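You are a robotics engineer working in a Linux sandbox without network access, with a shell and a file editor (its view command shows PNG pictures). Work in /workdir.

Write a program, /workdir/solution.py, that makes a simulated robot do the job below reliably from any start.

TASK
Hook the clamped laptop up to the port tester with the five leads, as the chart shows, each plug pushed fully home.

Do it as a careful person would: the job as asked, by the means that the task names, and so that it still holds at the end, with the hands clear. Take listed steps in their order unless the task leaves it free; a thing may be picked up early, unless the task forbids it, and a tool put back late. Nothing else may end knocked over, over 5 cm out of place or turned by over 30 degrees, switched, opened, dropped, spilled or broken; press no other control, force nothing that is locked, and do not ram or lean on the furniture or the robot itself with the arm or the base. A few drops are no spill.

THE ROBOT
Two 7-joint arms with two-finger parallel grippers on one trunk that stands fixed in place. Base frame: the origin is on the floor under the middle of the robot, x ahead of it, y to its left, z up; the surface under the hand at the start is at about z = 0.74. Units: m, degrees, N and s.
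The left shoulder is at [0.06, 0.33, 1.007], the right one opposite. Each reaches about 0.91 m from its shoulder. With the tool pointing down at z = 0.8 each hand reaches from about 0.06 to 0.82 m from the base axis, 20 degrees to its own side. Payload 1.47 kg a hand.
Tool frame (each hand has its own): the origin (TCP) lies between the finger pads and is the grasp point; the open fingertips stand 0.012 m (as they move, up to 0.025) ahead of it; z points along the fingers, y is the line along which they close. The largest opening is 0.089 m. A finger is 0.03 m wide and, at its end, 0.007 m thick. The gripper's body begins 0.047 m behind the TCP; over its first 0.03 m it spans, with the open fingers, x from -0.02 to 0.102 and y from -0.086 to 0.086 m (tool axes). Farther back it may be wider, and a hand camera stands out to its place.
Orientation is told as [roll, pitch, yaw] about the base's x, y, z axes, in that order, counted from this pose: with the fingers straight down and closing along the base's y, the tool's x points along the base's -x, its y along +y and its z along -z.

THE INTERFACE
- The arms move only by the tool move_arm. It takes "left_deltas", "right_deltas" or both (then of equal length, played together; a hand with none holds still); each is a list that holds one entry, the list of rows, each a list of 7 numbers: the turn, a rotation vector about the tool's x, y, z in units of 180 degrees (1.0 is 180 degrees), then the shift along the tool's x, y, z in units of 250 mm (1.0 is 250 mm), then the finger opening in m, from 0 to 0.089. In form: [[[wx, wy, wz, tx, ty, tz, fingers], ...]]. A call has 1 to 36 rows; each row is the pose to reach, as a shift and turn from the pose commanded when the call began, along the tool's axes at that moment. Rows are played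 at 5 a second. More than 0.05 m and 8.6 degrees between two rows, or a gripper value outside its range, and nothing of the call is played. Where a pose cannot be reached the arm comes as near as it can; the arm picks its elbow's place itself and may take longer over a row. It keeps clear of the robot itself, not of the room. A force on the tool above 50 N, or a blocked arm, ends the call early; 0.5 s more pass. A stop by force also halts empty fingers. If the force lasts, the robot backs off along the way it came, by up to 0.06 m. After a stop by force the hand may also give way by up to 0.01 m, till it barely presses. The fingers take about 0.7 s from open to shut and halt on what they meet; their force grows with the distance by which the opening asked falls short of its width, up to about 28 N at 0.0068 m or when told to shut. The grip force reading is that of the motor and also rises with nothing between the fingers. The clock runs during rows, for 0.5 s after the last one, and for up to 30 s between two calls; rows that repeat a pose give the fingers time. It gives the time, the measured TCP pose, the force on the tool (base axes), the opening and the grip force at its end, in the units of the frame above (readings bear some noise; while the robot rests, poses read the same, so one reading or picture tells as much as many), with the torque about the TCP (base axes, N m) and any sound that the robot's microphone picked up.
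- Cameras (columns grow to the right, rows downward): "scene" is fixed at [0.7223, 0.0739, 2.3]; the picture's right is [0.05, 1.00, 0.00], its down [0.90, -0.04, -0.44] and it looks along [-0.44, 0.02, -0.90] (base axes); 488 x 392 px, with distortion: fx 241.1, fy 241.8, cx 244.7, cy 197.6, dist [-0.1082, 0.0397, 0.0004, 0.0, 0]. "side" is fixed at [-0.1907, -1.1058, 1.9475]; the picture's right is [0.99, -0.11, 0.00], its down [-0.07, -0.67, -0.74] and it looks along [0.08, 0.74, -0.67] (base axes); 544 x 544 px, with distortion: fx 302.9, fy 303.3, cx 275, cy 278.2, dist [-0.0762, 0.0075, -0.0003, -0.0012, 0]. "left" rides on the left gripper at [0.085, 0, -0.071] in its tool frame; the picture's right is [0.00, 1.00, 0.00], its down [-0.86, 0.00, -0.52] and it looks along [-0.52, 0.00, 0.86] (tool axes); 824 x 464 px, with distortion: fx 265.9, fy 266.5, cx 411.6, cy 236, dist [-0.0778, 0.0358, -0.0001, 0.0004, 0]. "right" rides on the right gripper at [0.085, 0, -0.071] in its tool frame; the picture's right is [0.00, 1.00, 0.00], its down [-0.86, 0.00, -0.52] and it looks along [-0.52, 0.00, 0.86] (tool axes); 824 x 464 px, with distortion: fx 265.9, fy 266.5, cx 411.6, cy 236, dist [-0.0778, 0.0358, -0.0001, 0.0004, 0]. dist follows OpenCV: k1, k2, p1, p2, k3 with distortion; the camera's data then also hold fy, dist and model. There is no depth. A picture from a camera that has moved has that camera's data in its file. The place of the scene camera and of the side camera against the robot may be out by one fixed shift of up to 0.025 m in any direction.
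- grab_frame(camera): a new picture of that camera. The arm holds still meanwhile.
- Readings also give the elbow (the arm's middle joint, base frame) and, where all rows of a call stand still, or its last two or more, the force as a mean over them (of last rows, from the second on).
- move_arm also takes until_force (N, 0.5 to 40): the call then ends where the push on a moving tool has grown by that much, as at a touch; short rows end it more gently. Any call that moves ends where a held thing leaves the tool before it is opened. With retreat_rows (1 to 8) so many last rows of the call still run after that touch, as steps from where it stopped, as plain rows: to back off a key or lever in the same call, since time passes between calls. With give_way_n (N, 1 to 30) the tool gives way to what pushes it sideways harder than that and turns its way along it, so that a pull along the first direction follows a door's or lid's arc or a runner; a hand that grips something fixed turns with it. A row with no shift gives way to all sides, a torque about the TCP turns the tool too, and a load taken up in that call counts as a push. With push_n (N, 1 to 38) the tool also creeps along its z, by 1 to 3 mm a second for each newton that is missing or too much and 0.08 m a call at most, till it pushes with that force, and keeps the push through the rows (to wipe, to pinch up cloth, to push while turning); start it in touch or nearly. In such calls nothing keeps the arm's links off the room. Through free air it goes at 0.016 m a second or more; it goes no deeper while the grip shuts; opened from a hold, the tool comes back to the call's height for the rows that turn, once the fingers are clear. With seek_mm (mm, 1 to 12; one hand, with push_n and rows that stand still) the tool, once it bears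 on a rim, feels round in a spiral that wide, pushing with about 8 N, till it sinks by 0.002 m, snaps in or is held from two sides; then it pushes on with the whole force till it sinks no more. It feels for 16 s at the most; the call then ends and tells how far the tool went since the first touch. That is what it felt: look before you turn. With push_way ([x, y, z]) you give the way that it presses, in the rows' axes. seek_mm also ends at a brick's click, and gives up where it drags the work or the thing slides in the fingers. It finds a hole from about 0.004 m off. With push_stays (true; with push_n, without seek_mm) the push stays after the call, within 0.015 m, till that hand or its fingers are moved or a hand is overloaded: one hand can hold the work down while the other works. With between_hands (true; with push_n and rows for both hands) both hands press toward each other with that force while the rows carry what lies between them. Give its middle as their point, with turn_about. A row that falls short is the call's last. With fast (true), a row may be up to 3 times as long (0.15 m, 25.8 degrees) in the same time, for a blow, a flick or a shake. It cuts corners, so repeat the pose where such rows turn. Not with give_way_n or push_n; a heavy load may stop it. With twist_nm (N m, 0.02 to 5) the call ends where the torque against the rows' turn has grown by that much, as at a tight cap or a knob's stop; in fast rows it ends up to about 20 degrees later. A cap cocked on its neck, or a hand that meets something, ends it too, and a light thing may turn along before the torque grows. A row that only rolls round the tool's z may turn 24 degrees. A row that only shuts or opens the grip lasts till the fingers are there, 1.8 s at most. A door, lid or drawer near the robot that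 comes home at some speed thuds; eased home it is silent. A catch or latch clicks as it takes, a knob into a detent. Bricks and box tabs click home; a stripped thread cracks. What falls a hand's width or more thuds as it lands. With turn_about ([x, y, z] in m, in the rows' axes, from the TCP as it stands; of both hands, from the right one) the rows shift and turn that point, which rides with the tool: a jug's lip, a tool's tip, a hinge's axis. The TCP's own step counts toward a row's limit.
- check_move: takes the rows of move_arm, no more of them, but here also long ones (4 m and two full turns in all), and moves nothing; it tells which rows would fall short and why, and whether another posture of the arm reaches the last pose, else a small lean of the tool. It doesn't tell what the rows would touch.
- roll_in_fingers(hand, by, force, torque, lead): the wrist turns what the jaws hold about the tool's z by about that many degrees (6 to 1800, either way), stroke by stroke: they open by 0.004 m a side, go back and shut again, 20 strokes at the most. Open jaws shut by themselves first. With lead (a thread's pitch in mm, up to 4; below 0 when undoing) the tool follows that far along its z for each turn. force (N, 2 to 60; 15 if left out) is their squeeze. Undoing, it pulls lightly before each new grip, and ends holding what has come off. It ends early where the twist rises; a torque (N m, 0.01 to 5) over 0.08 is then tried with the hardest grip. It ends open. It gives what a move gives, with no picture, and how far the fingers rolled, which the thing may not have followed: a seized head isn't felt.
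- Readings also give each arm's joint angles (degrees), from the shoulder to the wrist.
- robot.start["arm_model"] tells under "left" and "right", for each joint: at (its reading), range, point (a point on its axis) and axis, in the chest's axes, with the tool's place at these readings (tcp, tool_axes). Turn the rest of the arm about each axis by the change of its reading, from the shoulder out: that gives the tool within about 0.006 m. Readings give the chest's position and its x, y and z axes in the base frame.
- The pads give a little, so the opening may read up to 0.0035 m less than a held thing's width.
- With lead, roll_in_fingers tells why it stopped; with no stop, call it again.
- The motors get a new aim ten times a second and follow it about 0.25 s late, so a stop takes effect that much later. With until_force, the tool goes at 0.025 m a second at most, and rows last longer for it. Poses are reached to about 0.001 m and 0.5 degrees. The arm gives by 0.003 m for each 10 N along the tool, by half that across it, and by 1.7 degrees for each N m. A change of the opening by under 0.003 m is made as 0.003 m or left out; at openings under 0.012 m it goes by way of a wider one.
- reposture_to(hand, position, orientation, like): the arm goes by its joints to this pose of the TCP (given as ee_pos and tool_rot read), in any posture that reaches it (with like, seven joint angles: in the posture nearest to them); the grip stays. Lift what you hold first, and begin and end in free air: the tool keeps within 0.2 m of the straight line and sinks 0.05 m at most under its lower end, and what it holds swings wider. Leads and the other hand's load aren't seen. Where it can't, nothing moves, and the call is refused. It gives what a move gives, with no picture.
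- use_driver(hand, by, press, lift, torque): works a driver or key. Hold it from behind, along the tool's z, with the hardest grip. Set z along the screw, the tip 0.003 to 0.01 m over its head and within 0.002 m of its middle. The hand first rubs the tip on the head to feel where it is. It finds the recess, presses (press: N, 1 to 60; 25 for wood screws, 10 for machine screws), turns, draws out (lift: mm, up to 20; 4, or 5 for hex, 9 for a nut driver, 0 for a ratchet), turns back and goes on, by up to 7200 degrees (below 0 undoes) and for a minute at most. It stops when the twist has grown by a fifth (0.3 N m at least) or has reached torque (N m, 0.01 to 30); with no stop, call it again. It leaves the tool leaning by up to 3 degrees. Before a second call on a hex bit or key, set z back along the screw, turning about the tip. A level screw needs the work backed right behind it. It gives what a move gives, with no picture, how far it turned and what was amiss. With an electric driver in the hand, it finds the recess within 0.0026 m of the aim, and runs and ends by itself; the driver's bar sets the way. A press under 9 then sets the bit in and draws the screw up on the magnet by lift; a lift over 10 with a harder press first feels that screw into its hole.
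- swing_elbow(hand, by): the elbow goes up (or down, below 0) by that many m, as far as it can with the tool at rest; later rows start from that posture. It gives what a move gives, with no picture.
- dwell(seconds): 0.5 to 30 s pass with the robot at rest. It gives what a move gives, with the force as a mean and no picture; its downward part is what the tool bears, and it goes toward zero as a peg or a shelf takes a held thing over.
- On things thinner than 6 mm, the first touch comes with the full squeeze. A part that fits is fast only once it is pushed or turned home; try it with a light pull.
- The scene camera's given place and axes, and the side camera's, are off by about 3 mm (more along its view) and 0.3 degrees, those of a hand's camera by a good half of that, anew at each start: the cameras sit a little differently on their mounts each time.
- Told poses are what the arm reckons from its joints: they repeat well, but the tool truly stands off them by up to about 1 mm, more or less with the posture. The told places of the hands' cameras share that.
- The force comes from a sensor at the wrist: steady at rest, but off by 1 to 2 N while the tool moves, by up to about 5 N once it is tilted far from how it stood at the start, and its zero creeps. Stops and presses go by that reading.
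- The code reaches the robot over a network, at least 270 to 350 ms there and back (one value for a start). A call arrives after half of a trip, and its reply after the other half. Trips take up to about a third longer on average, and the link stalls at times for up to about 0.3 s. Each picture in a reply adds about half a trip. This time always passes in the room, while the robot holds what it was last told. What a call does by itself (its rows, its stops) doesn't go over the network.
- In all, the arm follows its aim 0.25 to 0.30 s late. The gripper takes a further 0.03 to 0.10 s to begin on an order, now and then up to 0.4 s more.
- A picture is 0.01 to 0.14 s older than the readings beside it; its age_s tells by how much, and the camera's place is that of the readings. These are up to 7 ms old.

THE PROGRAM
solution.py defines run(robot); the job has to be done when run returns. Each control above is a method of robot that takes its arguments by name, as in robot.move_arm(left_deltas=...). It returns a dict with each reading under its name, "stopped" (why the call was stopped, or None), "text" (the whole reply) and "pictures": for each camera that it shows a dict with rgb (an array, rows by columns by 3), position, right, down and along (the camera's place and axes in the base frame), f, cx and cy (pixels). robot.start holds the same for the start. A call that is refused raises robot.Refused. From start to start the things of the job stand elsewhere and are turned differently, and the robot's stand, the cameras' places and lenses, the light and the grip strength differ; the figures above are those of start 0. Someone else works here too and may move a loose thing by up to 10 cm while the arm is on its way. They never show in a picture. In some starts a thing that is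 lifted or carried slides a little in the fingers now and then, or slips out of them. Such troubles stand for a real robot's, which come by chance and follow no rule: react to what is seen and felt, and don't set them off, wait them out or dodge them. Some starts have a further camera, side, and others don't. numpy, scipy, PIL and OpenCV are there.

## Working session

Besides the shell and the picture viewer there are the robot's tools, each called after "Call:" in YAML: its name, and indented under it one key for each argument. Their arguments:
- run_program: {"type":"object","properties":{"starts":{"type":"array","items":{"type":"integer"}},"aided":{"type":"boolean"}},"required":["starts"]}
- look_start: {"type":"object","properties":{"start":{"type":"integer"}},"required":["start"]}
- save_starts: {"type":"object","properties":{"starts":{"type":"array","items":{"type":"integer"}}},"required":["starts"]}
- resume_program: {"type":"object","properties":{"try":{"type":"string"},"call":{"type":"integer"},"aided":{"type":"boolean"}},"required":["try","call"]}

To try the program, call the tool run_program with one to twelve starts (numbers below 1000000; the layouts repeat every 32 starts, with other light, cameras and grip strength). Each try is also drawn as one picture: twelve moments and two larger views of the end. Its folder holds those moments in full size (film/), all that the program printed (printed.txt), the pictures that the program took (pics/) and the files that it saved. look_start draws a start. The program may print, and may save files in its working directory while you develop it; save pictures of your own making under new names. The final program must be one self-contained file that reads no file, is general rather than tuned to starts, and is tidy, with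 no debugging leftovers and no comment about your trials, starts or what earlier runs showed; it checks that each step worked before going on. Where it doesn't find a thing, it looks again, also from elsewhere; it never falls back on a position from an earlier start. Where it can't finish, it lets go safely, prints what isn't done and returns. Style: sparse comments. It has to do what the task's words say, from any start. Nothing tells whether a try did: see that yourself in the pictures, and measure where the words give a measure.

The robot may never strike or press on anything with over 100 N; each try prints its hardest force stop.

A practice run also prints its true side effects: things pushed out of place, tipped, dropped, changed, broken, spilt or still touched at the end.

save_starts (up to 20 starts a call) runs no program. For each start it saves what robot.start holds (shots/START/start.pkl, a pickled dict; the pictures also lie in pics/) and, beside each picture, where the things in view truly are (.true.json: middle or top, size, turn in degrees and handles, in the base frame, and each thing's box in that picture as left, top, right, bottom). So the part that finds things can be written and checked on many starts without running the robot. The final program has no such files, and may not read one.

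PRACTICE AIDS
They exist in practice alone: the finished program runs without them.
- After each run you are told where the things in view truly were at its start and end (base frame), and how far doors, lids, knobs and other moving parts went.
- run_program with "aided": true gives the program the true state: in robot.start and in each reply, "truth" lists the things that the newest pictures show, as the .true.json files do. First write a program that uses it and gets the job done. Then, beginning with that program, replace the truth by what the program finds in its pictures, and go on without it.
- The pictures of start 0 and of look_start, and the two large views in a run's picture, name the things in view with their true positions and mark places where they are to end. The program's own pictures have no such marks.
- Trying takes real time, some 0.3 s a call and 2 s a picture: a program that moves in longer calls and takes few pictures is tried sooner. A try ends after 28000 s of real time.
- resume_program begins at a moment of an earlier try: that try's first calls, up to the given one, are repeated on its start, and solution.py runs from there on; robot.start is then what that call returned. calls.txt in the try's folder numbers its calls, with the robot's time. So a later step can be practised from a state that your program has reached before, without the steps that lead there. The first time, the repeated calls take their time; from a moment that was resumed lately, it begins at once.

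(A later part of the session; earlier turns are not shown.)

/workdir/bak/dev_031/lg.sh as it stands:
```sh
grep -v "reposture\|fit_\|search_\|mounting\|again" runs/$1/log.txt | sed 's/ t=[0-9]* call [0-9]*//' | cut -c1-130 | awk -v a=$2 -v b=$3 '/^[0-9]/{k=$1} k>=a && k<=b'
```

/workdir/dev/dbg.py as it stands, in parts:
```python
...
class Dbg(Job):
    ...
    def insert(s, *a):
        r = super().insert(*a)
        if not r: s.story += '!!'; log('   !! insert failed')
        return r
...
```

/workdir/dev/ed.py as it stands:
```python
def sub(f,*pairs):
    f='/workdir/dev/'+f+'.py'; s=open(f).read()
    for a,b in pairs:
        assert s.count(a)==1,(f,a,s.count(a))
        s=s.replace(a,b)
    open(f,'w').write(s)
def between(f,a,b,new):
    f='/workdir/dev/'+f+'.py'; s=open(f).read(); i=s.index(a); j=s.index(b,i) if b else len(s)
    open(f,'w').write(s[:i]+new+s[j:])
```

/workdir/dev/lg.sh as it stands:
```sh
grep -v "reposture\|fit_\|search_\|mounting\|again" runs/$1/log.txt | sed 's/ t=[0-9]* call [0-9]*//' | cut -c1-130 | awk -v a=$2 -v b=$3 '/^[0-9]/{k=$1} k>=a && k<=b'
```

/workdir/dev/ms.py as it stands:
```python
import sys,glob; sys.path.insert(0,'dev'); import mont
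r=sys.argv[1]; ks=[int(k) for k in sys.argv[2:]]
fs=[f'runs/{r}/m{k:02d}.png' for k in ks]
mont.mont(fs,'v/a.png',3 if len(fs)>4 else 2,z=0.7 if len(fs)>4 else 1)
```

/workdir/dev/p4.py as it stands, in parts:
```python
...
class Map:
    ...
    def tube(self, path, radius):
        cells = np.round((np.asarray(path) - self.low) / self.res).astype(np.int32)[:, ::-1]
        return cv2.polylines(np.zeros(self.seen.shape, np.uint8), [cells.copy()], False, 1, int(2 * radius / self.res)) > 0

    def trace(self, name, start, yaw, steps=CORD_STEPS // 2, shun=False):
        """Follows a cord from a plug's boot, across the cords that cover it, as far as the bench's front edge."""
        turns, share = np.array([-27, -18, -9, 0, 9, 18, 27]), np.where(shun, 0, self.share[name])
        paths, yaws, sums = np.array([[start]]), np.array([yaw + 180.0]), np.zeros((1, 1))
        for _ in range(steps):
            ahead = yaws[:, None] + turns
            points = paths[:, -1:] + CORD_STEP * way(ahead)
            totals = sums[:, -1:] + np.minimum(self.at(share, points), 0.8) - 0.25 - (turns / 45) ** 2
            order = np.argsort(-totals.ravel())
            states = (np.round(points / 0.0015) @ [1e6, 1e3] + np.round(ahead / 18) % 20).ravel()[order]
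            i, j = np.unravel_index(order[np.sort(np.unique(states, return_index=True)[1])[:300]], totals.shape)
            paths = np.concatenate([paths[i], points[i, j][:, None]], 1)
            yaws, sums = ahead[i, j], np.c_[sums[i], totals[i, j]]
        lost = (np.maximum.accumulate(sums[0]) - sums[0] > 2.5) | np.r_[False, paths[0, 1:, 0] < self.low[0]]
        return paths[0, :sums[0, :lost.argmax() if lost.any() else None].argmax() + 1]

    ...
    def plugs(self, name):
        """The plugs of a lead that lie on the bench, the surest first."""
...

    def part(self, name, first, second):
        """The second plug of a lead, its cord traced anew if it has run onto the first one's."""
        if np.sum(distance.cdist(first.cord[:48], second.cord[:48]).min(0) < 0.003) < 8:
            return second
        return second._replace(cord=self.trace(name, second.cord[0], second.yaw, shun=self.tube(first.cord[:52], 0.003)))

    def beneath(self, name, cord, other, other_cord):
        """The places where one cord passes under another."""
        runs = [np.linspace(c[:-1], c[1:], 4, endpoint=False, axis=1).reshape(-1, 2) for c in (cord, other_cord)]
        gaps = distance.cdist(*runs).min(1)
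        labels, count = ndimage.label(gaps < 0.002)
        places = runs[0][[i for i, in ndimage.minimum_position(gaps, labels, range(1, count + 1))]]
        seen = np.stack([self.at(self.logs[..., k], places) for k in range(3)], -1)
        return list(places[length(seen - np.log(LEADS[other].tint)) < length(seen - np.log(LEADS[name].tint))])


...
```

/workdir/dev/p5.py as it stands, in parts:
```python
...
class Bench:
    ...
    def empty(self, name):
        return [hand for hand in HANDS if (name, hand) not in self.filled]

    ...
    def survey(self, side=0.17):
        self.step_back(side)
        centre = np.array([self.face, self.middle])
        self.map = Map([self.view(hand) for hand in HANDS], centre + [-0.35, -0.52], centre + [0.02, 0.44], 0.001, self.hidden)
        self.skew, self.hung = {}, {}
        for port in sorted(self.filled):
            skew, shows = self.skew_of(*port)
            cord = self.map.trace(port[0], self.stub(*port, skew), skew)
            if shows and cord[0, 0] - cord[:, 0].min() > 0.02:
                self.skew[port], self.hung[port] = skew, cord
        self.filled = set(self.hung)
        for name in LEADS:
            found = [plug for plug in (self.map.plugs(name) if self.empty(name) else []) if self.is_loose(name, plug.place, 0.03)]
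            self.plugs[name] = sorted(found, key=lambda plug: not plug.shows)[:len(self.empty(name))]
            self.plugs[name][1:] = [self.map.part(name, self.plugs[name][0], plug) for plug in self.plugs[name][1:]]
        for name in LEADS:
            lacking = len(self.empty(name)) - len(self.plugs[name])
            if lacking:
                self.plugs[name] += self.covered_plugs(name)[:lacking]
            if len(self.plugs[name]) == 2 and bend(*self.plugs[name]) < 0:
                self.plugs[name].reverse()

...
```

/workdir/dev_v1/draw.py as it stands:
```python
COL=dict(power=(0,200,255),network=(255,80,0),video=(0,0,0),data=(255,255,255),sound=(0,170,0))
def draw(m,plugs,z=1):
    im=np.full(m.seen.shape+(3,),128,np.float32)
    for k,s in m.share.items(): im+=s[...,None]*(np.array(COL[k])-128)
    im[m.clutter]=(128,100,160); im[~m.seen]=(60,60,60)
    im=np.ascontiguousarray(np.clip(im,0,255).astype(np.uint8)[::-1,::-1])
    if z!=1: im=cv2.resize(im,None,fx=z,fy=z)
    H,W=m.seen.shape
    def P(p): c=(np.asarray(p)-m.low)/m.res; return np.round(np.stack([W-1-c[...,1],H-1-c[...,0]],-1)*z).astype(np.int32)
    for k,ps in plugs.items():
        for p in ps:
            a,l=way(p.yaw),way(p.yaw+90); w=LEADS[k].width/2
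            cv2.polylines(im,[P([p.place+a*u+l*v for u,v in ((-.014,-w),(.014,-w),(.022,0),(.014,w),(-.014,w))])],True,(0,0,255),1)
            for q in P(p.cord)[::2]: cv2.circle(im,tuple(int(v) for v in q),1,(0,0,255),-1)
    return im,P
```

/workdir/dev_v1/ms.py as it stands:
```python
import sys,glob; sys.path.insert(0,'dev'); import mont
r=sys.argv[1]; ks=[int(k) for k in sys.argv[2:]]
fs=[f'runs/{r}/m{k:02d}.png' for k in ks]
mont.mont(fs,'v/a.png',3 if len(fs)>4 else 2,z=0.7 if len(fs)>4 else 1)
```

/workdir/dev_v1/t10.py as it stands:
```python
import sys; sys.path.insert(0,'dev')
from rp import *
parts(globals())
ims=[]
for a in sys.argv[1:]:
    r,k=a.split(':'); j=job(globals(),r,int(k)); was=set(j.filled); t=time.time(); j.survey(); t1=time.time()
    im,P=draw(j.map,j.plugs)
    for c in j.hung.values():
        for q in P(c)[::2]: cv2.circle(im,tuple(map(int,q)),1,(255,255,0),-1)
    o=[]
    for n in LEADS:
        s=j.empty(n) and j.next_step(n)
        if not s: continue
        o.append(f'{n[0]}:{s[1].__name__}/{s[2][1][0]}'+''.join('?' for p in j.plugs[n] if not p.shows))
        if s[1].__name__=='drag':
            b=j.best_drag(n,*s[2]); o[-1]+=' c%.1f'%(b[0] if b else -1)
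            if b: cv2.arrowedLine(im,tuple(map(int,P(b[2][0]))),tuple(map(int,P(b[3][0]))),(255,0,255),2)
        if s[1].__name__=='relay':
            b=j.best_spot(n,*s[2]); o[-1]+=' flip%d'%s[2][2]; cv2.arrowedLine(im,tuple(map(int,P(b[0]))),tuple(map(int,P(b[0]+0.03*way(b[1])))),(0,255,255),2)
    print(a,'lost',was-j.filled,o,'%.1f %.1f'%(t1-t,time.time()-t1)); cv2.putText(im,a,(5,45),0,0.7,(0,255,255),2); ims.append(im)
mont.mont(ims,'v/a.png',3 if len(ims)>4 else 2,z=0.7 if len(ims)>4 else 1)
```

View /workdir/runs/036_start41/film.png

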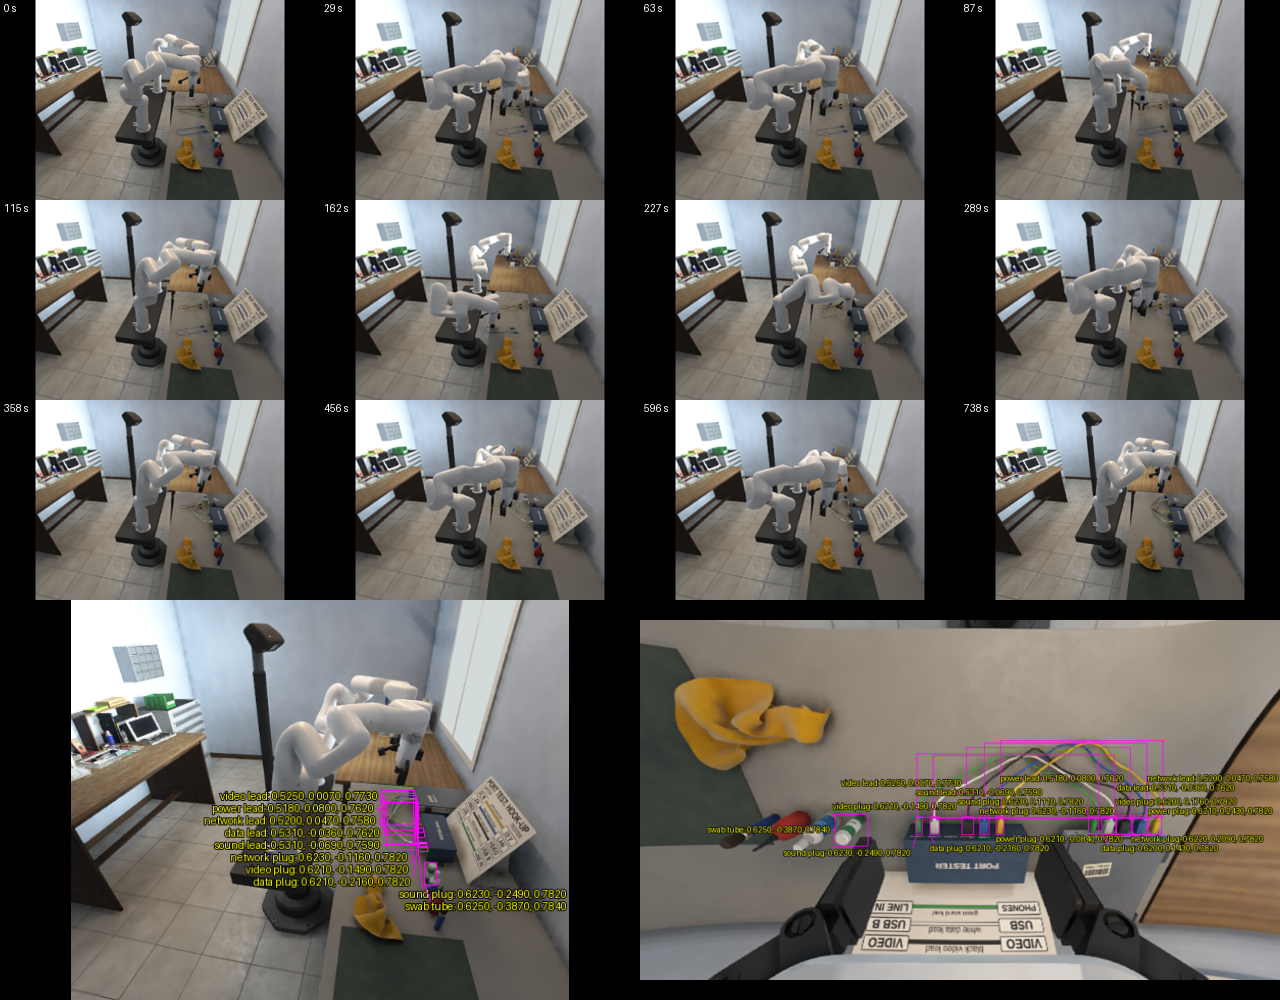

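```bash
cd /workdir; sh dev/lg.sh 036_start105 0 2; grep again runs/036_start105/log.txt; cp -r dev bak/dev_036
```

```text
0 LIFT sound c-0.0 left 0.0 (0.07 -0.05 -18) via (0.20 -0.01 0) tail (0.28 -0.12 0)
   push 26 [-7.553  0.493 -2.   ] None
1 plug_in sound c0.3 (0.27 -0.09 -81) right 
2 drag network c1.3 right (0.11 -0.32 16)>(0.16 -0.34 16)
  !! stopped stopped in row 5 (left hand): it sank and bears again, or is held from two sides; the commanded pose is now th call 28
   again ('data', 'left') [ 0.5  -0.21 -0.4 ]
   again ('network', 'left') [ 0.2   0.39 -0.3 ]
   again ('video', 'left') [ 0.2   0.09 -0.1 ]
   again ('power', 'left') [ 1.   -0.01 -0.5 ]
   again ('sound', 'left') [ 2.7  -0.11 -1.6 ]
   again ('power', 'right') [1.8   0.055 0.5  ]
   again ('sound', 'right') [1.2   0.155 0.1  ]
   again ('network', 'right') [-0.1   -0.045 -0.1  ]
   again ('data', 'right') [ 1.     0.355 -0.1  ]
   again ('video', 'right') [0.7   0.255 0.5  ]
```

Call:
run_program:
  starts: [100,109,103,96,97,98,99,101,102,104]

```text
start 100: the program ran to its end; ended at 677 s after 312 calls; force stops 0; side effects: none; picture: runs/037_start100/film.png
truly, at the start (base frame, m): power lead middle [0.298, -0.005, 0.741]; power plug middle [0.433, 0.02, 0.746], turned -92.0 degrees; power plug middle [0.431, -0.038, 0.746], turned -92.0 degrees; network lead middle [0.439, -0.336, 0.744]; network plug middle [0.577, -0.317, 0.747], turned -92.0 degrees; network plug middle [0.572, -0.374, 0.747], turned -92.0 degrees; video lead middle [0.383, 0.006, 0.745]; video plug middle [0.518, -0.008, 0.746], turned -112.0 degrees; video plug middle [0.497, -0.062, 0.746], turned -112.0 degrees; data lead middle [0.479, 0.096, 0.743]; data plug middle [0.6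, 0.159, 0.745], turned -75.0 degrees; data plug middle [0.615, 0.103, 0.745], turned -75.0 degrees; sound lead middle [0.421, -0.259, 0.744]; sound plug middle [0.52, -0.162, 0.745], turned -54.0 degrees; sound plug middle [0.554, -0.21, 0.745], turned -58.0 degrees; swab tube middle [0.625, -0.437, 0.784], turned -90.0 degrees
truly, at the end (base frame, m): power lead middle [0.519, 0.03, 0.759]; power plug middle [0.621, 0.193, 0.782], turned -90.0 degrees; power plug middle [0.621, -0.134, 0.782], turned -91.0 degrees; network lead middle [0.518, -0.005, 0.762]; network plug middle [0.622, 0.16, 0.782], turned -90.0 degrees; network plug middle [0.623, -0.166, 0.782], turned -90.0 degrees; video lead middle [0.519, -0.038, 0.758]; video plug middle [0.62, 0.126, 0.781], turned -90.0 degrees; video plug middle [0.621, -0.199, 0.782], turned -90.0 degrees; data lead middle [0.53, -0.086, 0.764]; data plug middle [0.62, 0.093, 0.782], turned -90.0 degrees; data plug middle [0.62, -0.265, 0.781], turned -90.0 degrees; sound lead middle [0.529, -0.118, 0.765]; sound plug middle [0.623, 0.06, 0.782], turned -89.0 degrees; sound plug middle [0.623, -0.298, 0.782], turned -91.0 degrees; swab tube middle [0.625, -0.437, 0.784], turned -90.0 degrees
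10 filled  Iv Iv Ip dp Ip dd dd rd Id Id Ln dn In ds Is IsPPPPPPPPPP

start 109: the program ran to its end; ended at 797 s after 370 calls; force stops 0; side effects: none; picture: runs/037_start109/film.png
truly, at the start (base frame, m): power lead middle [0.359, 0.096, 0.742]; power plug middle [0.492, 0.124, 0.746], turned -86.0 degrees; power plug middle [0.495, 0.07, 0.746], turned -87.0 degrees; network lead middle [0.469, -0.279, 0.743]; network plug middle [0.601, -0.236, 0.747], turned -84.0 degrees; network plug middle [0.607, -0.294, 0.747], turned -84.0 degrees; video lead middle [0.475, 0.026, 0.744]; video plug middle [0.611, 0.029, 0.746], turned -99.0 degrees; video plug middle [0.602, -0.028, 0.746], turned -99.0 degrees; data lead middle [0.493, 0.15, 0.743]; data plug middle [0.611, 0.184, 0.745], turned -67.0 degrees; data plug middle [0.634, 0.13, 0.745], turned -67.0 degrees; sound lead middle [0.492, -0.115, 0.743]; sound plug middle [0.631, -0.127, 0.745], turned -107.0 degrees; sound plug middle [0.614, -0.183, 0.745], turned -107.0 degrees; swab tube middle [0.675, -0.387, 0.784], turned -90.0 degrees
truly, at the end (base frame, m): power lead middle [0.569, 0.08, 0.76]; power plug middle [0.671, -0.084, 0.782], turned 90.0 degrees; power plug middle [0.671, 0.243, 0.782], turned 90.0 degrees; network lead middle [0.568, 0.046, 0.763]; network plug middle [0.672, 0.21, 0.782], turned -90.0 degrees; network plug middle [0.673, -0.117, 0.782], turned -90.0 degrees; video lead middle [0.569, 0.013, 0.758]; video plug middle [0.67, 0.177, 0.782], turned -90.0 degrees; video plug middle [0.671, -0.149, 0.782], turned -90.0 degrees; data lead middle [0.585, -0.032, 0.762]; data plug middle [0.67, 0.144, 0.782], turned -90.0 degrees; data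 plug middle [0.67, -0.215, 0.782], turned -90.0 degrees; sound lead middle [0.579, -0.069, 0.763]; sound plug middle [0.673, 0.111, 0.782], turned -90.0 degrees; sound plug middle [0.673, -0.249, 0.782], turned -91.0 degrees; swab tube middle [0.675, -0.387, 0.784], turned -90.0 degrees
10 filled  Lv dv5 Iv4~ dd dd rd Id Id (nosnap) Ip4 dp Ip ds ds Is Is dn rn In dn InPPPPPPPPPP

start 103: the program ran to its end; ended at 243 s after 98 calls; force stops 0; side effects: none; picture: runs/037_start103/film.png
truly, at the start (base frame, m): power lead middle [0.417, 0.219, 0.743]; power plug middle [0.549, 0.262, 0.746], turned -81.0 degrees; power plug middle [0.553, 0.2, 0.746], turned -83.0 degrees; network lead middle [0.492, -0.262, 0.743]; network plug middle [0.602, -0.176, 0.747], turned -64.0 degrees; network plug middle [0.628, -0.228, 0.747], turned -64.0 degrees; video lead middle [0.506, 0.069, 0.744]; video plug middle [0.618, 0.145, 0.746], turned -73.0 degrees; video plug middle [0.643, 0.092, 0.746], turned -71.0 degrees; data lead middle [0.526, 0.197, 0.744]; data plug middle [0.628, 0.277, 0.745], turned -71.0 degrees; data plug middle [0.666, 0.228, 0.745], turned -65.0 degrees; sound lead middle [0.46, 0.037, 0.744]; sound plug middle [0.6, 0.027, 0.746], turned -101.0 degrees; sound plug middle [0.584, -0.027, 0.745], turned -106.0 degrees
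truly, at the end (base frame, m): power lead middle [0.367, 0.207, 0.742]; power plug middle [0.441, 0.166, 0.746], turned -170.0 degrees; power plug middle [0.498, 0.13, 0.746], turned -95.0 degrees; network lead middle [0.492, -0.262, 0.743]; network plug middle [0.602, -0.176, 0.747], turned -64.0 degrees; network plug middle [0.628, -0.228, 0.747], turned -64.0 degrees; video lead middle [0.58, 0.115, 0.77]; video plug middle [0.67, -0.05, 0.782], turned -90.0 degrees; video plug middle [0.67, 0.276, 0.782], turned 90.0 degrees; data lead middle [0.386, 0.037, 0.744]; data plug middle [0.464, 0.151, 0.747], turned -56.0 degrees; data plug middle [0.503, 0.104, 0.745], turned -42.0 degrees; sound lead middle [0.581, 0.03, 0.761]; sound plug middle [0.673, 0.21, 0.782], turned -90.0 degrees; sound plug middle [0.673, -0.149, 0.782], turned -90.0 degrees; swab tube middle [0.675, -0.287, 0.784], turned -90.0 degrees
4 filled  Lv Iv ds Is Is dd EXC

start 96: the program ran to its end; ended at 744 s after 358 calls; force stops 0; side effects: none; picture: runs/037_start96/film.png
truly, at the start (base frame, m): power lead middle [0.479, 0.015, 0.743]; power plug middle [0.607, 0.062, 0.746], turned -84.0 degrees; power plug middle [0.617, 0.005, 0.746], turned -81.0 degrees; network lead middle [0.443, -0.24, 0.743]; network plug middle [0.582, -0.24, 0.747], turned -102.0 degrees; network plug middle [0.57, -0.297, 0.747], turned -102.0 degrees; video lead middle [0.385, -0.005, 0.744]; video plug middle [0.514, 0.008, 0.746], turned -97.0 degrees; video plug middle [0.523, -0.046, 0.746], turned -97.0 degrees; data lead middle [0.438, 0.265, 0.743]; data plug middle [0.571, 0.298, 0.745], turned -88.0 degrees; data plug middle [0.573, 0.24, 0.745], turned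 -88.0 degrees; sound lead middle [0.451, -0.151, 0.743]; sound plug middle [0.586, -0.115, 0.745], turned -87.0 degrees; sound plug middle [0.589, -0.173, 0.745], turned -87.0 degrees; swab tube middle [0.625, -0.387, 0.784], turned -90.0 degrees
truly, at the end (base frame, m): power lead middle [0.521, 0.078, 0.76]; power plug middle [0.621, 0.243, 0.782], turned -90.0 degrees; power plug middle [0.621, -0.084, 0.782], turned -90.0 degrees; network lead middle [0.518, 0.046, 0.763]; network plug middle [0.622, 0.21, 0.782], turned -90.0 degrees; network plug middle [0.623, -0.117, 0.782], turned -90.0 degrees; video lead middle [0.52, 0.013, 0.758]; video plug middle [0.62, 0.177, 0.782], turned -90.0 degrees; video plug middle [0.62, -0.15, 0.782], turned -90.0 degrees; data lead middle [0.53, -0.036, 0.765]; data plug middle [0.62, 0.143, 0.782], turned -90.0 degrees; data plug middle [0.621, -0.216, 0.782], turned -90.0 degrees; sound lead middle [0.53, -0.069, 0.76]; sound plug middle [0.623, 0.11, 0.782], turned -89.0 degrees; sound plug middle [0.623, -0.249, 0.782], turned -90.0 degrees; swab tube middle [0.625, -0.387, 0.784], turned -90.0 degrees
10 filled  Is Is dv rv Iv Iv dp dp dp Ip Ip dd rd Id Id dn dn rn In InPPPPPPPPPP

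start 97: the program ran to its end; ended at 911 s after 415 calls; force stops 0; side effects: none; picture: runs/037_start97/film.png
truly, at the start (base frame, m): power lead middle [0.471, 0.201, 0.744]; power plug middle [0.608, 0.199, 0.746], turned -101.0 degrees; power plug middle [0.596, 0.143, 0.746], turned -103.0 degrees; network lead middle [0.512, -0.278, 0.743]; network plug middle [0.621, -0.191, 0.747], turned -63.0 degrees; network plug middle [0.647, -0.242, 0.747], turned -63.0 degrees; video lead middle [0.509, 0.09, 0.743]; video plug middle [0.646, 0.086, 0.746], turned -104.0 degrees; video plug middle [0.632, 0.03, 0.746], turned -104.0 degrees; data lead middle [0.528, 0.253, 0.743]; data plug middle [0.65, 0.315, 0.745], turned -75.0 degrees; data plug middle [0.665, 0.259, 0.745], turned -75.0 degrees; sound lead middle [0.467, -0.067, 0.743]; sound plug middle [0.599, -0.023, 0.745], turned -83.0 degrees; sound plug middle [0.606, -0.08, 0.745], turned -83.0 degrees; swab tube middle [0.675, -0.337, 0.784], turned -90.0 degrees
truly, at the end (base frame, m): power lead middle [0.569, 0.129, 0.76]; power plug middle [0.671, 0.292, 0.782], turned -90.0 degrees; power plug middle [0.671, -0.034, 0.782], turned -91.0 degrees; network lead middle [0.568, 0.096, 0.764]; network plug middle [0.672, 0.259, 0.782], turned -90.0 degrees; network plug middle [0.672, -0.067, 0.782], turned -90.0 degrees; video lead middle [0.57, 0.064, 0.758]; video plug middle [0.67, 0.226, 0.782], turned -90.0 degrees; video plug middle [0.67, -0.1, 0.782], turned -90.0 degrees; data lead middle [0.58, 0.015, 0.765]; data plug middle [0.67, 0.193, 0.782], turned -90.0 degrees; data plug middle [0.671, -0.166, 0.782], turned -90.0 degrees; sound lead middle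 [0.58, -0.019, 0.761]; sound plug middle [0.673, 0.16, 0.782], turned -89.0 degrees; sound plug middle [0.673, -0.199, 0.782], turned -91.0 degrees; swab tube middle [0.675, -0.337, 0.784], turned -90.0 degrees
10 filled  Iv Iv ds ds Is Is dp dp rp dp rp Ip Ip dd dd rd Id! Id Id dn dn rn dn In InPPPPPPPPPP

start 98: the program ran to its end; ended at 729 s after 332 calls; force stops 0; side effects: none; picture: runs/037_start98/film.png
truly, at the start (base frame, m): power lead middle [0.524, 0.046, 0.743]; power plug middle [0.659, 0.069, 0.746], turned -92.0 degrees; power plug middle [0.657, 0.011, 0.746], turned -92.0 degrees; network lead middle [0.443, -0.361, 0.743]; network plug middle [0.558, -0.283, 0.747], turned -68.0 degrees; network plug middle [0.58, -0.337, 0.747], turned -68.0 degrees; video lead middle [0.427, -0.106, 0.744]; video plug middle [0.529, -0.049, 0.746], turned -90.0 degrees; video plug middle [0.579, -0.1, 0.746], turned -82.0 degrees; data lead middle [0.381, 0.181, 0.743]; data plug middle [0.518, 0.173, 0.745], turned -105.0 degrees; data plug middle [0.502, 0.118, 0.745], turned -105.0 degrees; sound lead middle [0.487, -0.155, 0.743]; sound plug middle [0.631, -0.148, 0.745], turned -101.0 degrees; sound plug middle [0.612, -0.205, 0.745], turned -89.0 degrees
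truly, at the end (base frame, m): power lead middle [0.569, -0.02, 0.761]; power plug middle [0.671, 0.143, 0.782], turned -89.0 degrees; power plug middle [0.671, -0.184, 0.782], turned -90.0 degrees; network lead middle [0.569, -0.054, 0.762]; network plug middle [0.672, 0.109, 0.782], turned -90.0 degrees; network plug middle [0.673, -0.217, 0.782], turned -90.0 degrees; video lead middle [0.571, -0.086, 0.758]; video plug middle [0.67, 0.076, 0.782], turned -90.0 degrees; video plug middle [0.671, -0.25, 0.782], turned -90.0 degrees; data lead middle [0.58, -0.136, 0.766]; data plug middle [0.67, 0.043, 0.782], turned -90.0 degrees; data plug middle [0.671, -0.316, 0.782], turned -90.0 degrees; sound lead middle [0.58, -0.167, 0.762]; sound plug middle [0.673, 0.01, 0.782], turned -89.0 degrees; sound plug middle [0.673, -0.349, 0.782], turned -90.0 degrees; swab tube middle [0.675, -0.487, 0.784], turned -90.0 degrees
10 filled  Iv Iv ds Is ds Is dp dp Ip Ip dn rn In In rd dd Id IdPPPPPPPPPP

start 99: the program ran to its end; ended at 739 s after 339 calls; force stops 0; side effects: none; picture: runs/037_start99/film.png
truly, at the start (base frame, m): power lead middle [0.474, 0.041, 0.743]; power plug middle [0.594, 0.106, 0.746], turned -79.0 degrees; power plug middle [0.613, 0.051, 0.746], turned -74.0 degrees; network lead middle [0.491, -0.351, 0.743]; network plug middle [0.621, -0.304, 0.747], turned -82.0 degrees; network plug middle [0.629, -0.362, 0.747], turned -82.0 degrees; video lead middle [0.45, 0.034, 0.745]; video plug middle [0.572, -0.038, 0.746], turned -131.0 degrees; video plug middle [0.523, -0.079, 0.746], turned -129.0 degrees; data lead middle [0.508, 0.296, 0.743]; data plug middle [0.632, 0.239, 0.745], turned -127.0 degrees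; data plug middle [0.598, 0.193, 0.745], turned -127.0 degrees; sound lead middle [0.473, -0.153, 0.743]; sound plug middle [0.613, -0.148, 0.745], turned -100.0 degrees; sound plug middle [0.603, -0.205, 0.745], turned -100.0 degrees; swab tube middle [0.675, -0.437, 0.784], turned -90.0 degrees
truly, at the end (base frame, m): power lead middle [0.569, 0.03, 0.76]; power plug middle [0.671, 0.193, 0.782], turned -90.0 degrees; power plug middle [0.671, -0.134, 0.782], turned -91.0 degrees; network lead middle [0.569, -0.004, 0.762]; network plug middle [0.672, 0.16, 0.782], turned -90.0 degrees; network plug middle [0.673, -0.166, 0.782], turned -90.0 degrees; video lead middle [0.569, -0.036, 0.76]; video plug middle [0.67, 0.126, 0.782], turned -90.0 degrees; video plug middle [0.671, -0.199, 0.782], turned -90.0 degrees; data lead middle [0.58, -0.086, 0.764]; data plug middle [0.67, 0.094, 0.782], turned -90.0 degrees; data plug middle [0.671, -0.266, 0.782], turned -90.0 degrees; sound lead middle [0.58, -0.119, 0.762]; sound plug middle [0.673, 0.061, 0.782], turned -89.0 degrees; sound plug middle [0.673, -0.298, 0.782], turned -91.0 degrees; swab tube middle [0.675, -0.437, 0.784], turned -90.0 degrees
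10 filled  Iv Iv dp Ip Ip ds ds Is Is dd rd dd Id Id dn dn rn In InPPPPPPPPPP

start 101: the program ran to its end; ended at 762 s after 357 calls; force stops 0; side effects: none; picture: runs/037_start101/film.png
truly, at the start (base frame, m): power lead middle [0.543, 0.146, 0.743]; power plug middle [0.681, 0.176, 0.746], turned -98.0 degrees; power plug middle [0.673, 0.119, 0.746], turned -98.0 degrees; network lead middle [0.516, -0.252, 0.743]; network plug middle [0.655, -0.239, 0.747], turned -97.0 degrees; network plug middle [0.648, -0.297, 0.747], turned -97.0 degrees; video lead middle [0.508, -0.082, 0.743]; video plug middle [0.617, 0.001, 0.746], turned -66.0 degrees; video plug middle [0.642, -0.051, 0.746], turned -69.0 degrees; data lead middle [0.482, 0.233, 0.743]; data plug middle [0.618, 0.25, 0.745], turned -95.0 degrees; data plug middle [0.613, 0.192, 0.745], turned -95.0 degrees; sound lead middle [0.525, -0.124, 0.745]; sound plug middle [0.659, -0.118, 0.745], turned -99.0 degrees; sound plug middle [0.66, -0.174, 0.745], turned -101.0 degrees; swab tube middle [0.725, -0.387, 0.784], turned -90.0 degrees
truly, at the end (base frame, m): power lead middle [0.619, 0.076, 0.761]; power plug middle [0.721, 0.243, 0.782], turned -90.0 degrees; power plug middle [0.721, -0.084, 0.782], turned -91.0 degrees; network lead middle [0.618, 0.047, 0.764]; network plug middle [0.722, 0.21, 0.782], turned -90.0 degrees; network plug middle [0.723, -0.117, 0.782], turned -90.0 degrees; video lead middle [0.623, 0.015, 0.757]; video plug middle [0.72, -0.15, 0.782], turned -89.0 degrees; video plug middle [0.72, 0.177, 0.782], turned 90.0 degrees; data lead middle [0.63, -0.035, 0.765]; data plug middle [0.72, 0.144, 0.782], turned -90.0 degrees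; data plug middle [0.721, -0.215, 0.782], turned -90.0 degrees; sound lead middle [0.63, -0.07, 0.761]; sound plug middle [0.723, 0.111, 0.782], turned -90.0 degrees; sound plug middle [0.723, -0.249, 0.782], turned -90.0 degrees; swab tube middle [0.725, -0.387, 0.784], turned -90.0 degrees
10 filled  Lv Iv ds ds Is Is dp dp dp Ip Ip rd Id dd Id dn rn In dn InPPPPPPPPPP

start 102: the program ran to its end; ended at 642 s after 310 calls; force stops 0; side effects: none; picture: runs/037_start102/film.png
truly, at the start (base frame, m): power lead middle [0.378, 0.031, 0.743]; power plug middle [0.507, 0.078, 0.746], turned -82.0 degrees; power plug middle [0.516, 0.021, 0.746], turned -82.0 degrees; network lead middle [0.42, -0.331, 0.743]; network plug middle [0.541, -0.262, 0.747], turned -72.0 degrees; network plug middle [0.558, -0.318, 0.747], turned -72.0 degrees; video lead middle [0.462, -0.028, 0.743]; video plug middle [0.604, -0.018, 0.746], turned -115.0 degrees; video plug middle [0.579, -0.07, 0.746], turned -115.0 degrees; data lead middle [0.452, 0.302, 0.743]; data plug middle [0.575, 0.24, 0.745], turned -129.0 degrees; data plug middle [0.538, 0.195, 0.745], turned -129.0 degrees; sound lead middle [0.462, -0.229, 0.743]; sound plug middle [0.566, -0.136, 0.745], turned -60.0 degrees; sound plug middle [0.595, -0.187, 0.745], turned -60.0 degrees; swab tube middle [0.675, -0.437, 0.784], turned -90.0 degrees
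truly, at the end (base frame, m): power lead middle [0.569, 0.03, 0.76]; power plug middle [0.671, 0.193, 0.782], turned -89.0 degrees; power plug middle [0.671, -0.134, 0.782], turned -90.0 degrees; network lead middle [0.569, -0.005, 0.763]; network plug middle [0.672, 0.159, 0.782], turned -90.0 degrees; network plug middle [0.673, -0.167, 0.782], turned -90.0 degrees; video lead middle [0.571, -0.042, 0.757]; video plug middle [0.67, 0.126, 0.782], turned -90.0 degrees; video plug middle [0.67, -0.199, 0.781], turned -90.0 degrees; data lead middle [0.58, -0.086, 0.766]; data plug middle [0.67, 0.093, 0.782], turned -89.0 degrees; data plug middle [0.671, -0.266, 0.782], turned -90.0 degrees; sound lead middle [0.579, -0.12, 0.763]; sound plug middle [0.673, 0.06, 0.782], turned -89.0 degrees; sound plug middle [0.673, -0.299, 0.782], turned -90.0 degrees; swab tube middle [0.675, -0.437, 0.784], turned -90.0 degrees
10 filled  Iv Iv Ip Ip ds Is Is rn In dn In (nosnap) dd rd dd Id IdPPPPPPPPPP

start 104: the program ran to its end; ended at 640 s after 301 calls; force stops 0; side effects: none; picture: runs/037_start104/film.png
truly, at the start (base frame, m): power lead middle [0.382, 0.103, 0.743]; power plug middle [0.516, 0.072, 0.746], turned -115.0 degrees; power plug middle [0.491, 0.02, 0.746], turned -115.0 degrees; network lead middle [0.45, -0.422, 0.743]; network plug middle [0.572, -0.356, 0.747], turned -73.0 degrees; network plug middle [0.589, -0.411, 0.747], turned -73.0 degrees; video lead middle [0.412, -0.082, 0.743]; video plug middle [0.545, -0.047, 0.746], turned -87.0 degrees; video plug middle [0.547, -0.104, 0.746], turned -87.0 degrees; data lead middle [0.36, 0.222, 0.743]; data plug middle [0.493, 0.189, 0.745], turned -116.0 degrees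; data plug middle [0.467, 0.137, 0.745], turned -116.0 degrees; sound lead middle [0.393, -0.293, 0.743]; sound plug middle [0.517, -0.229, 0.745], turned -75.0 degrees; sound plug middle [0.533, -0.285, 0.745], turned -75.0 degrees; swab tube middle [0.625, -0.487, 0.784], turned -90.0 degrees
truly, at the end (base frame, m): power lead middle [0.519, -0.021, 0.76]; power plug middle [0.621, 0.142, 0.782], turned -89.0 degrees; power plug middle [0.621, -0.184, 0.782], turned -91.0 degrees; network lead middle [0.518, -0.054, 0.763]; network plug middle [0.622, 0.109, 0.782], turned -90.0 degrees; network plug middle [0.623, -0.217, 0.782], turned -90.0 degrees; video lead middle [0.52, -0.087, 0.758]; video plug middle [0.62, 0.076, 0.782], turned -90.0 degrees; video plug middle [0.62, -0.25, 0.782], turned -90.0 degrees; data lead middle [0.53, -0.136, 0.765]; data plug middle [0.62, 0.043, 0.782], turned -90.0 degrees; data plug middle [0.62, -0.316, 0.782], turned -90.0 degrees; sound lead middle [0.53, -0.17, 0.762]; sound plug middle [0.623, 0.01, 0.782], turned -89.0 degrees; sound plug middle [0.623, -0.349, 0.782], turned -90.0 degrees; swab tube middle [0.625, -0.487, 0.784], turned -90.0 degrees
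10 filled  Iv Iv Ip Ip Is rs Is rd Id Id dn dn rn In InPPPPPPPPPP
```

```bash
cd /workdir; tail -22 runs/037_start103/log.txt; grep -h -B3 -A1 "!!" runs/037_start97/log.txt | head -30
```

```text
    name, step = self.look_for_step()
                 ~~~~~~~~~~~~~~~~~~^^
  File "solution.py", line 1071, in look_for_step
    name, step = self.next_step()
                 ~~~~~~~~~~~~~~^^
  File "solution.py", line 1182, in next_step
    name, t = super().next_step()
              ~~~~~~~~~~~~~~~~~^^
  File "solution.py", line 876, in next_step
    covered = any(self.covers(name, other) for other in LEADS if other != name)
  File "solution.py", line 876, in <genexpr>
    covered = any(self.covers(name, other) for other in LEADS if other != name)
                  ~~~~~~~~~~~^^^^^^^^^^^^^
  File "solution.py", line 822, in covers
    return [place for plug in plugs for each in self.plugs[other] for place in self.map.beneath(name, plug.cord, other, each.cord)]
                                                                               ~~~~~~~~~~~~~~~~^^^^^^^^^^^^^^^^^^^^^^^^^^^^^^^^^^^
  File "solution.py", line 435, in beneath
    gaps = distance.cdist(*runs).min(1)
    return umr_minimum(a, axis, None, out, keepdims, initial, where)
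ValueError: zero-size array to reduction operation minimum which has no identity

    fit_plug 0.98 
16 t=507 call 222 plug_in data c0.3 (0.23 0.24 27) left 
    fit_plug 0.81 
  !! stopped stopped in row 4 (left hand): the held thing left the tool; the commanded pose is now the measured one call 228
   !! opening 0.0
   !! pick failed
17 t=526 call 233 plug_in data c2.3 (0.24 0.23 22) left 
```

```bash
cd /workdir && ls runs/037_start103/m*.png | tail -3; python dev/ms.py 037_start103 3 4 5 6; cat dev/t10.py; cat dev/draw.py
```

```text
runs/037_start103/m04.png
runs/037_start103/m05.png
runs/037_start103/m06.png
import sys; sys.path.insert(0,'dev')
from rp import *
parts(globals())
ims=[]; full='-v' in sys.argv
for a in sys.argv[1:]:
    if a=='-v': continue
    r,ks=a.split(':')
    for k in ks.split(','):
        j=job(globals(),r,int(k)); was=set(j.filled); t=time.time(); j.survey(); t1=time.time()
        im,P=draw(j.map,j.plugs,j.hung); n,s=j.next_step()
        print(r[-7:],k,was-j.filled or '',s and told(j,n,s),'%.1f %.1f'%(t1-t,time.time()-t1))
        if s: mark(im,P,s)
        if full:
            for n in LEADS:
                if j.plugs[n]: print('   rank %.1f'%j.rank(n),[told(j,n,s) for s in j.steps(n)])
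        cv2.putText(im,r[-7:]+':'+k,(5,45),0,0.7,(0,255,255),2); ims.append(im)
mont.mont(ims,'v/a.png',3 if len(ims)>4 else 2,z=0.7 if len(ims)>4 else 1)
COL=dict(power=(0,200,255),network=(255,80,0),video=(0,0,0),data=(255,255,255),sound=(0,170,0))
def draw(m,plugs,hung={},z=1):
    im=np.full(m.seen.shape+(3,),128,np.float32)
    for k,s in m.share.items(): im+=s[...,None]*(np.array(COL[k])-128)
    im[m.clutter]=(128,100,160); im[~m.seen]=(60,60,60)
    im=np.ascontiguousarray(np.clip(im,0,255).astype(np.uint8)[::-1,::-1])
    if z!=1: im=cv2.resize(im,None,fx=z,fy=z)
    H,W=m.seen.shape
    def P(p): c=(np.asarray(p)-m.low)/m.res; return np.round(np.stack([W-1-c[...,1],H-1-c[...,0]],-1)*z).astype(np.int32)
    for k,ps in plugs.items():
        for p in ps:
            a,l=way(p.yaw),way(p.yaw+90); w=LEADS[k].width/2
            cv2.polylines(im,[P([p.place+a*u+l*v for u,v in ((-.014,-w),(.014,-w),(.022,0),(.014,w),(-.014,w))])],True,(0,0,255) if p.shows else (255,255,0),1)
            for q in P(p.cord)[::2]: cv2.circle(im,tuple(int(v) for v in q),1,(0,0,255),-1)
    for c in hung.values():
        for q in P(c)[::2]: cv2.circle(im, tuple(map(int, q)), 1, (255, 255, 0), -1)
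    return im,P

def mark(im,P,t):
    p=lambda x:tuple(map(int,P(x)))
    if t.kind=='drag': cv2.arrowedLine(im,p(t.details[1][0]),p(t.details[2][0]),(255,0,255),2)
    else: cv2.circle(im,p(t.place),25,(255,0,255),2)
    if t.kind=='plug_in' and len(t.details)>2: cv2.polylines(im,[P([q[0][:2] for q in t.details[2]])],False,(0,255,255),1)
    if t.kind=='relay': q,y=t.details[2]; cv2.arrowedLine(im,p(q-0.015*way(y)),p(q+0.02*way(y)),(0,255,255),2,tipLength=0.3)
def told(j,name,t):
    at=lambda p,y:'(%.2f %.2f %.0f)'%(j.face-p[0],p[1]-j.middle,wrap(y))
    d=t.details
    if t.kind=='press_again': return f'straighten {name} {d[0]} {j.skew[name,d[0]]}'
    if t.kind=='plug_in' and len(d)>2: return f'LIFT {name} c{t.cost:.1f} {d[1].hand} {d[1].run_in} '+at(d[0].place,d[0].yaw)+' via '+at(d[2][0][0],0)+' tail '+at(d[2][2][0],0)
    return '%s %s c%.1f '%(t.kind,name,t.cost)+(f'{d[0]} {at(*d[1])}>{at(*d[2])}' if t.kind=='drag' else at(d[0].place,d[0].yaw)+(f' {d[1].hand} {d[1].run_in or ""}' if t.kind=='plug_in' else f' {d[1][:3]} {d[1].run_in or ""} >{at(*d[2])}'))
```

View /workdir/v/a.png

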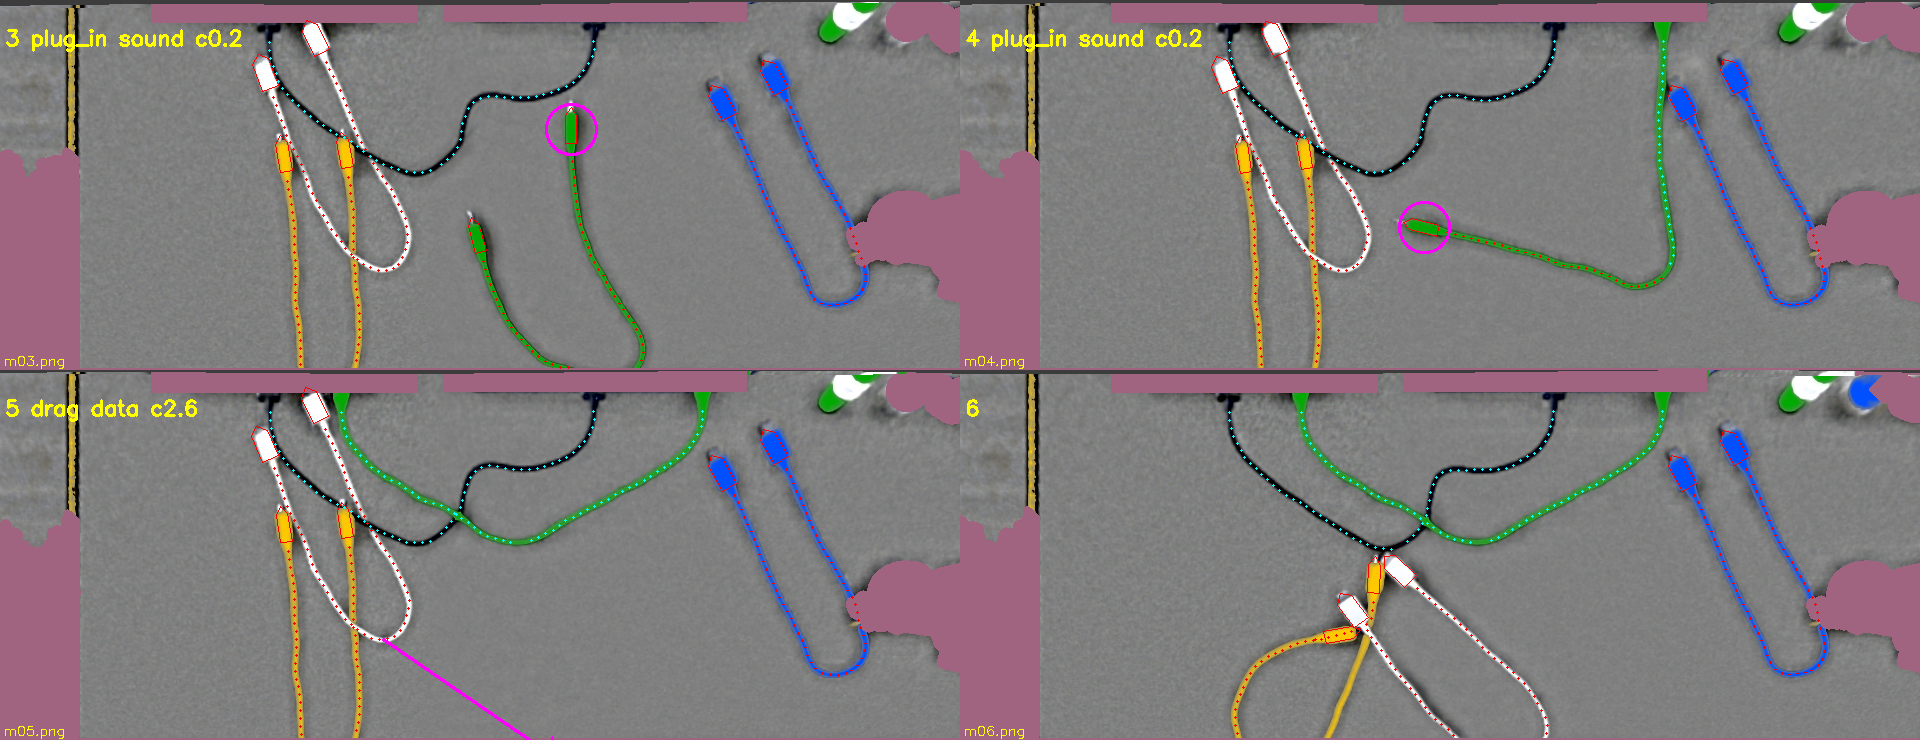

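```bash
cd /workdir && cat dev/rp.py && python - <<'E'
import sys; sys.path.insert(0,'dev')
from ed import *
between('p4','    def part(self','    def beneath(','''    def part(self, name, plugs):
        """A lead's plugs, with one cord traced anew if it has run onto the other."""
        if len(plugs) < 2 or np.sum(distance.cdist(plugs[0].cord[:48], plugs[1].cord[:48]).min(0) < 0.003) < 8:
            return plugs
        anew = [plug._replace(cord=self.trace(name, plug.cord[0], plug.yaw, shun=self.tube(other.cord[:52], 0.003)))
                for plug, other in (plugs, plugs[::-1])]
        return max([plugs[0], anew[1]], [anew[0], plugs[1]], key=lambda pair: sum(len(plug.cord) for plug in pair))

''')
sub('p4',("return paths[0, :sums[0, :lost.argmax() if lost.any() else None].argmax() + 1]","return paths[0, :max(sums[0, :lost.argmax() if lost.any() else None].argmax(), 1) + 1]"))
sub('p5',('''            self.plugs[name] = sorted(found, key=lambda plug: not plug.shows)[:len(self.empty(name))]
            self.plugs[name][1:] = [self.map.part(name, self.plugs[name][0], plug) for plug in self.plugs[name][1:]]
''','''            self.plugs[name] = self.map.part(name, sorted(found, key=lambda plug: not plug.shows)[:len(self.empty(name))])
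'''))
E
sed -n '/def part/,/def beneath/p' dev/p4.py; python dev/t10.py -v 037_start103:6 035_start47:17 035_start105:12,13
```

```text
import sys,json,pickle,glob,time; sys.path.insert(0,'dev')
from ds import *
def pic(r,n,h):
    g=[int(l.split()[0]) for l in open(f'runs/{r}/calls.txt') if 'grab' in l]
    fs=sorted((f[:-4] for f in glob.glob(f'runs/{r}/pics/*.png') if '/000_' not in f),key=lambda f:int(f.split('/')[-1].split('_')[0]))
    f=fs[next(i for i,c in enumerate(g) if c>=n)]; assert f.endswith(h),f; p=json.load(open(f+'.json')); p['rgb']=cv2.imread(f+'.png')[...,::-1]; return p
class R: start={}
def job(g,r,k):
    s=pickle.load(open(f'runs/{r}/s{k:02d}.pkl','rb')); j=g['Job'](R())
    j.shift,j.panel,j.filled=s['shift'],s['panel'],set(s['filled']); j.history=[(n,g['Step'](0,k,p,())) for n,k,p in s.get('history',[])]
    j.arms.move=lambda *a,**k:True; j.step_back=lambda *a,**k:None; j.arms.picture=lambda h:pic(r,s['pics'][h],h); j.call=s['call']
    return j
def parts(g): load(g,'p1','p2','p3','p4','p5','p6','draw'); np.set_printoptions(precision=3,suppress=True,linewidth=200)
    def part(self, name, plugs):
        """A lead's plugs, with one cord traced anew if it has run onto the other."""
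        if len(plugs) < 2 or np.sum(distance.cdist(plugs[0].cord[:48], plugs[1].cord[:48]).min(0) < 0.003) < 8:
            return plugs
        anew = [plug._replace(cord=self.trace(name, plug.cord[0], plug.yaw, shun=self.tube(other.cord[:52], 0.003)))
                for plug, other in (plugs, plugs[::-1])]
        return max([plugs[0], anew[1]], [anew[0], plugs[1]], key=lambda pair: sum(len(plug.cord) for plug in pair))

    def beneath(self, name, cord, other, other_cord):
tart103 6  drag data c1.1 left (0.21 -0.03 47)>(0.26 -0.09 47) 1.1 1.0
   rank 0.9 ['drag power c2.2 right (0.26 0.10 -72)>(0.27 0.16 -72)', 'drag power c4.7 left (0.32 0.16 168)>(0.27 0.32 141)']
   rank 6.2 ["relay network c4.6 (0.09 -0.28 30) ('right', 0, -15)  >(0.26 -0.03 35)", 'drag network c10.2 right (0.18 -0.33 23)>(0.27 -0.37 23)', 'drag network c1.3 right (0.10 -0.36 23)>(0.14 -0.38 23)']
   rank -4.5 ['plug_in data c7.7 (0.22 0.05 36) left 0.03', "relay data c6.7 (0.22 0.05 36) ('left', 0, -15) 0.03 >(0.26 -0.02 35)", 'drag data c2.2 left (0.28 -0.11 47)>(0.27 -0.28 59)', 'drag data c1.1 left (0.21 -0.03 47)>(0.26 -0.09 47)']
start47 17  LIFT power c3.5 left 0.03 (0.20 0.14 -28) via (0.21 0.16 0) tail (0.27 -0.00 0) 0.7 1.0
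   rank -2.3 ['plug_in power c7.7 (0.20 0.14 -28) left 0.03', "relay power c6.5 (0.20 0.14 -28) ('left', 0, -15) 0.03 >(0.23 0.00 35)", 'drag power c4.0 left (0.30 0.23 127)>(0.29 0.32 104)', 'plug_in power c7.8 (0.21 0.13 -49) right 0.03', "relay power c6.5 (0.21 0.13 -49) ('left', 0, -15) 0.03 >(0.23 0.00 -35)", 'drag power c5.1 right (0.32 0.25 -44)>(0.34 0.32 -51)']
tart105 12  LIFT power c8.6 left 0.045 (0.20 -0.15 89) via (0.18 -0.26 0) tail (0.27 -0.00 0) 0.8 2.4
   rank -0.6 ['plug_in power c10.9 (0.20 -0.15 89) left 0.045', "relay power c6.5 (0.20 -0.15 89) ('left', 0, -15) 0.045 >(0.23 0.00 35)", 'drag power c3.1 right (0.21 -0.27 -107)>(0.29 -0.42 -120)', "relay power c5.0 (0.16 -0.30 81) ('right', 180, 0)  >(0.23 0.00 15)", 'drag power c7.0 right (0.21 -0.27 -107)>(0.35 -0.14 -125)']
   rank 5.0 ["relay video c4.5 (0.15 -0.35 -66) ('right', 0, 0)  >(0.23 0.00 35)", 'drag video c5.6 right (0.18 -0.26 -66)>(0.30 0.03 -66)', 'drag video c9.5 right (0.24 -0.20 26)>(0.30 -0.30 34)']
tart105 13  drag power c2.1 left (0.22 -0.21 78)>(0.30 -0.32 63) 0.8 2.8
   rank 3.3 ["relay power c3.0 (0.21 -0.13 78) ('left', 0, 0)  >(0.23 0.00 35)", 'drag power c2.1 left (0.22 -0.21 78)>(0.30 -0.32 63)', "relay power c6.5 (0.16 -0.20 77) ('right', 180, -15)  >(0.23 0.00 15)", 'drag power c11.4 right (0.18 -0.31 -90)>(0.19 -0.34 -90)']
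   rank -1.6 ['drag video c5.0 right (0.25 -0.10 17)>(0.31 -0.09 25)', 'drag video c4.6 right (0.25 -0.10 24)>(0.31 0.16 -6)']
```

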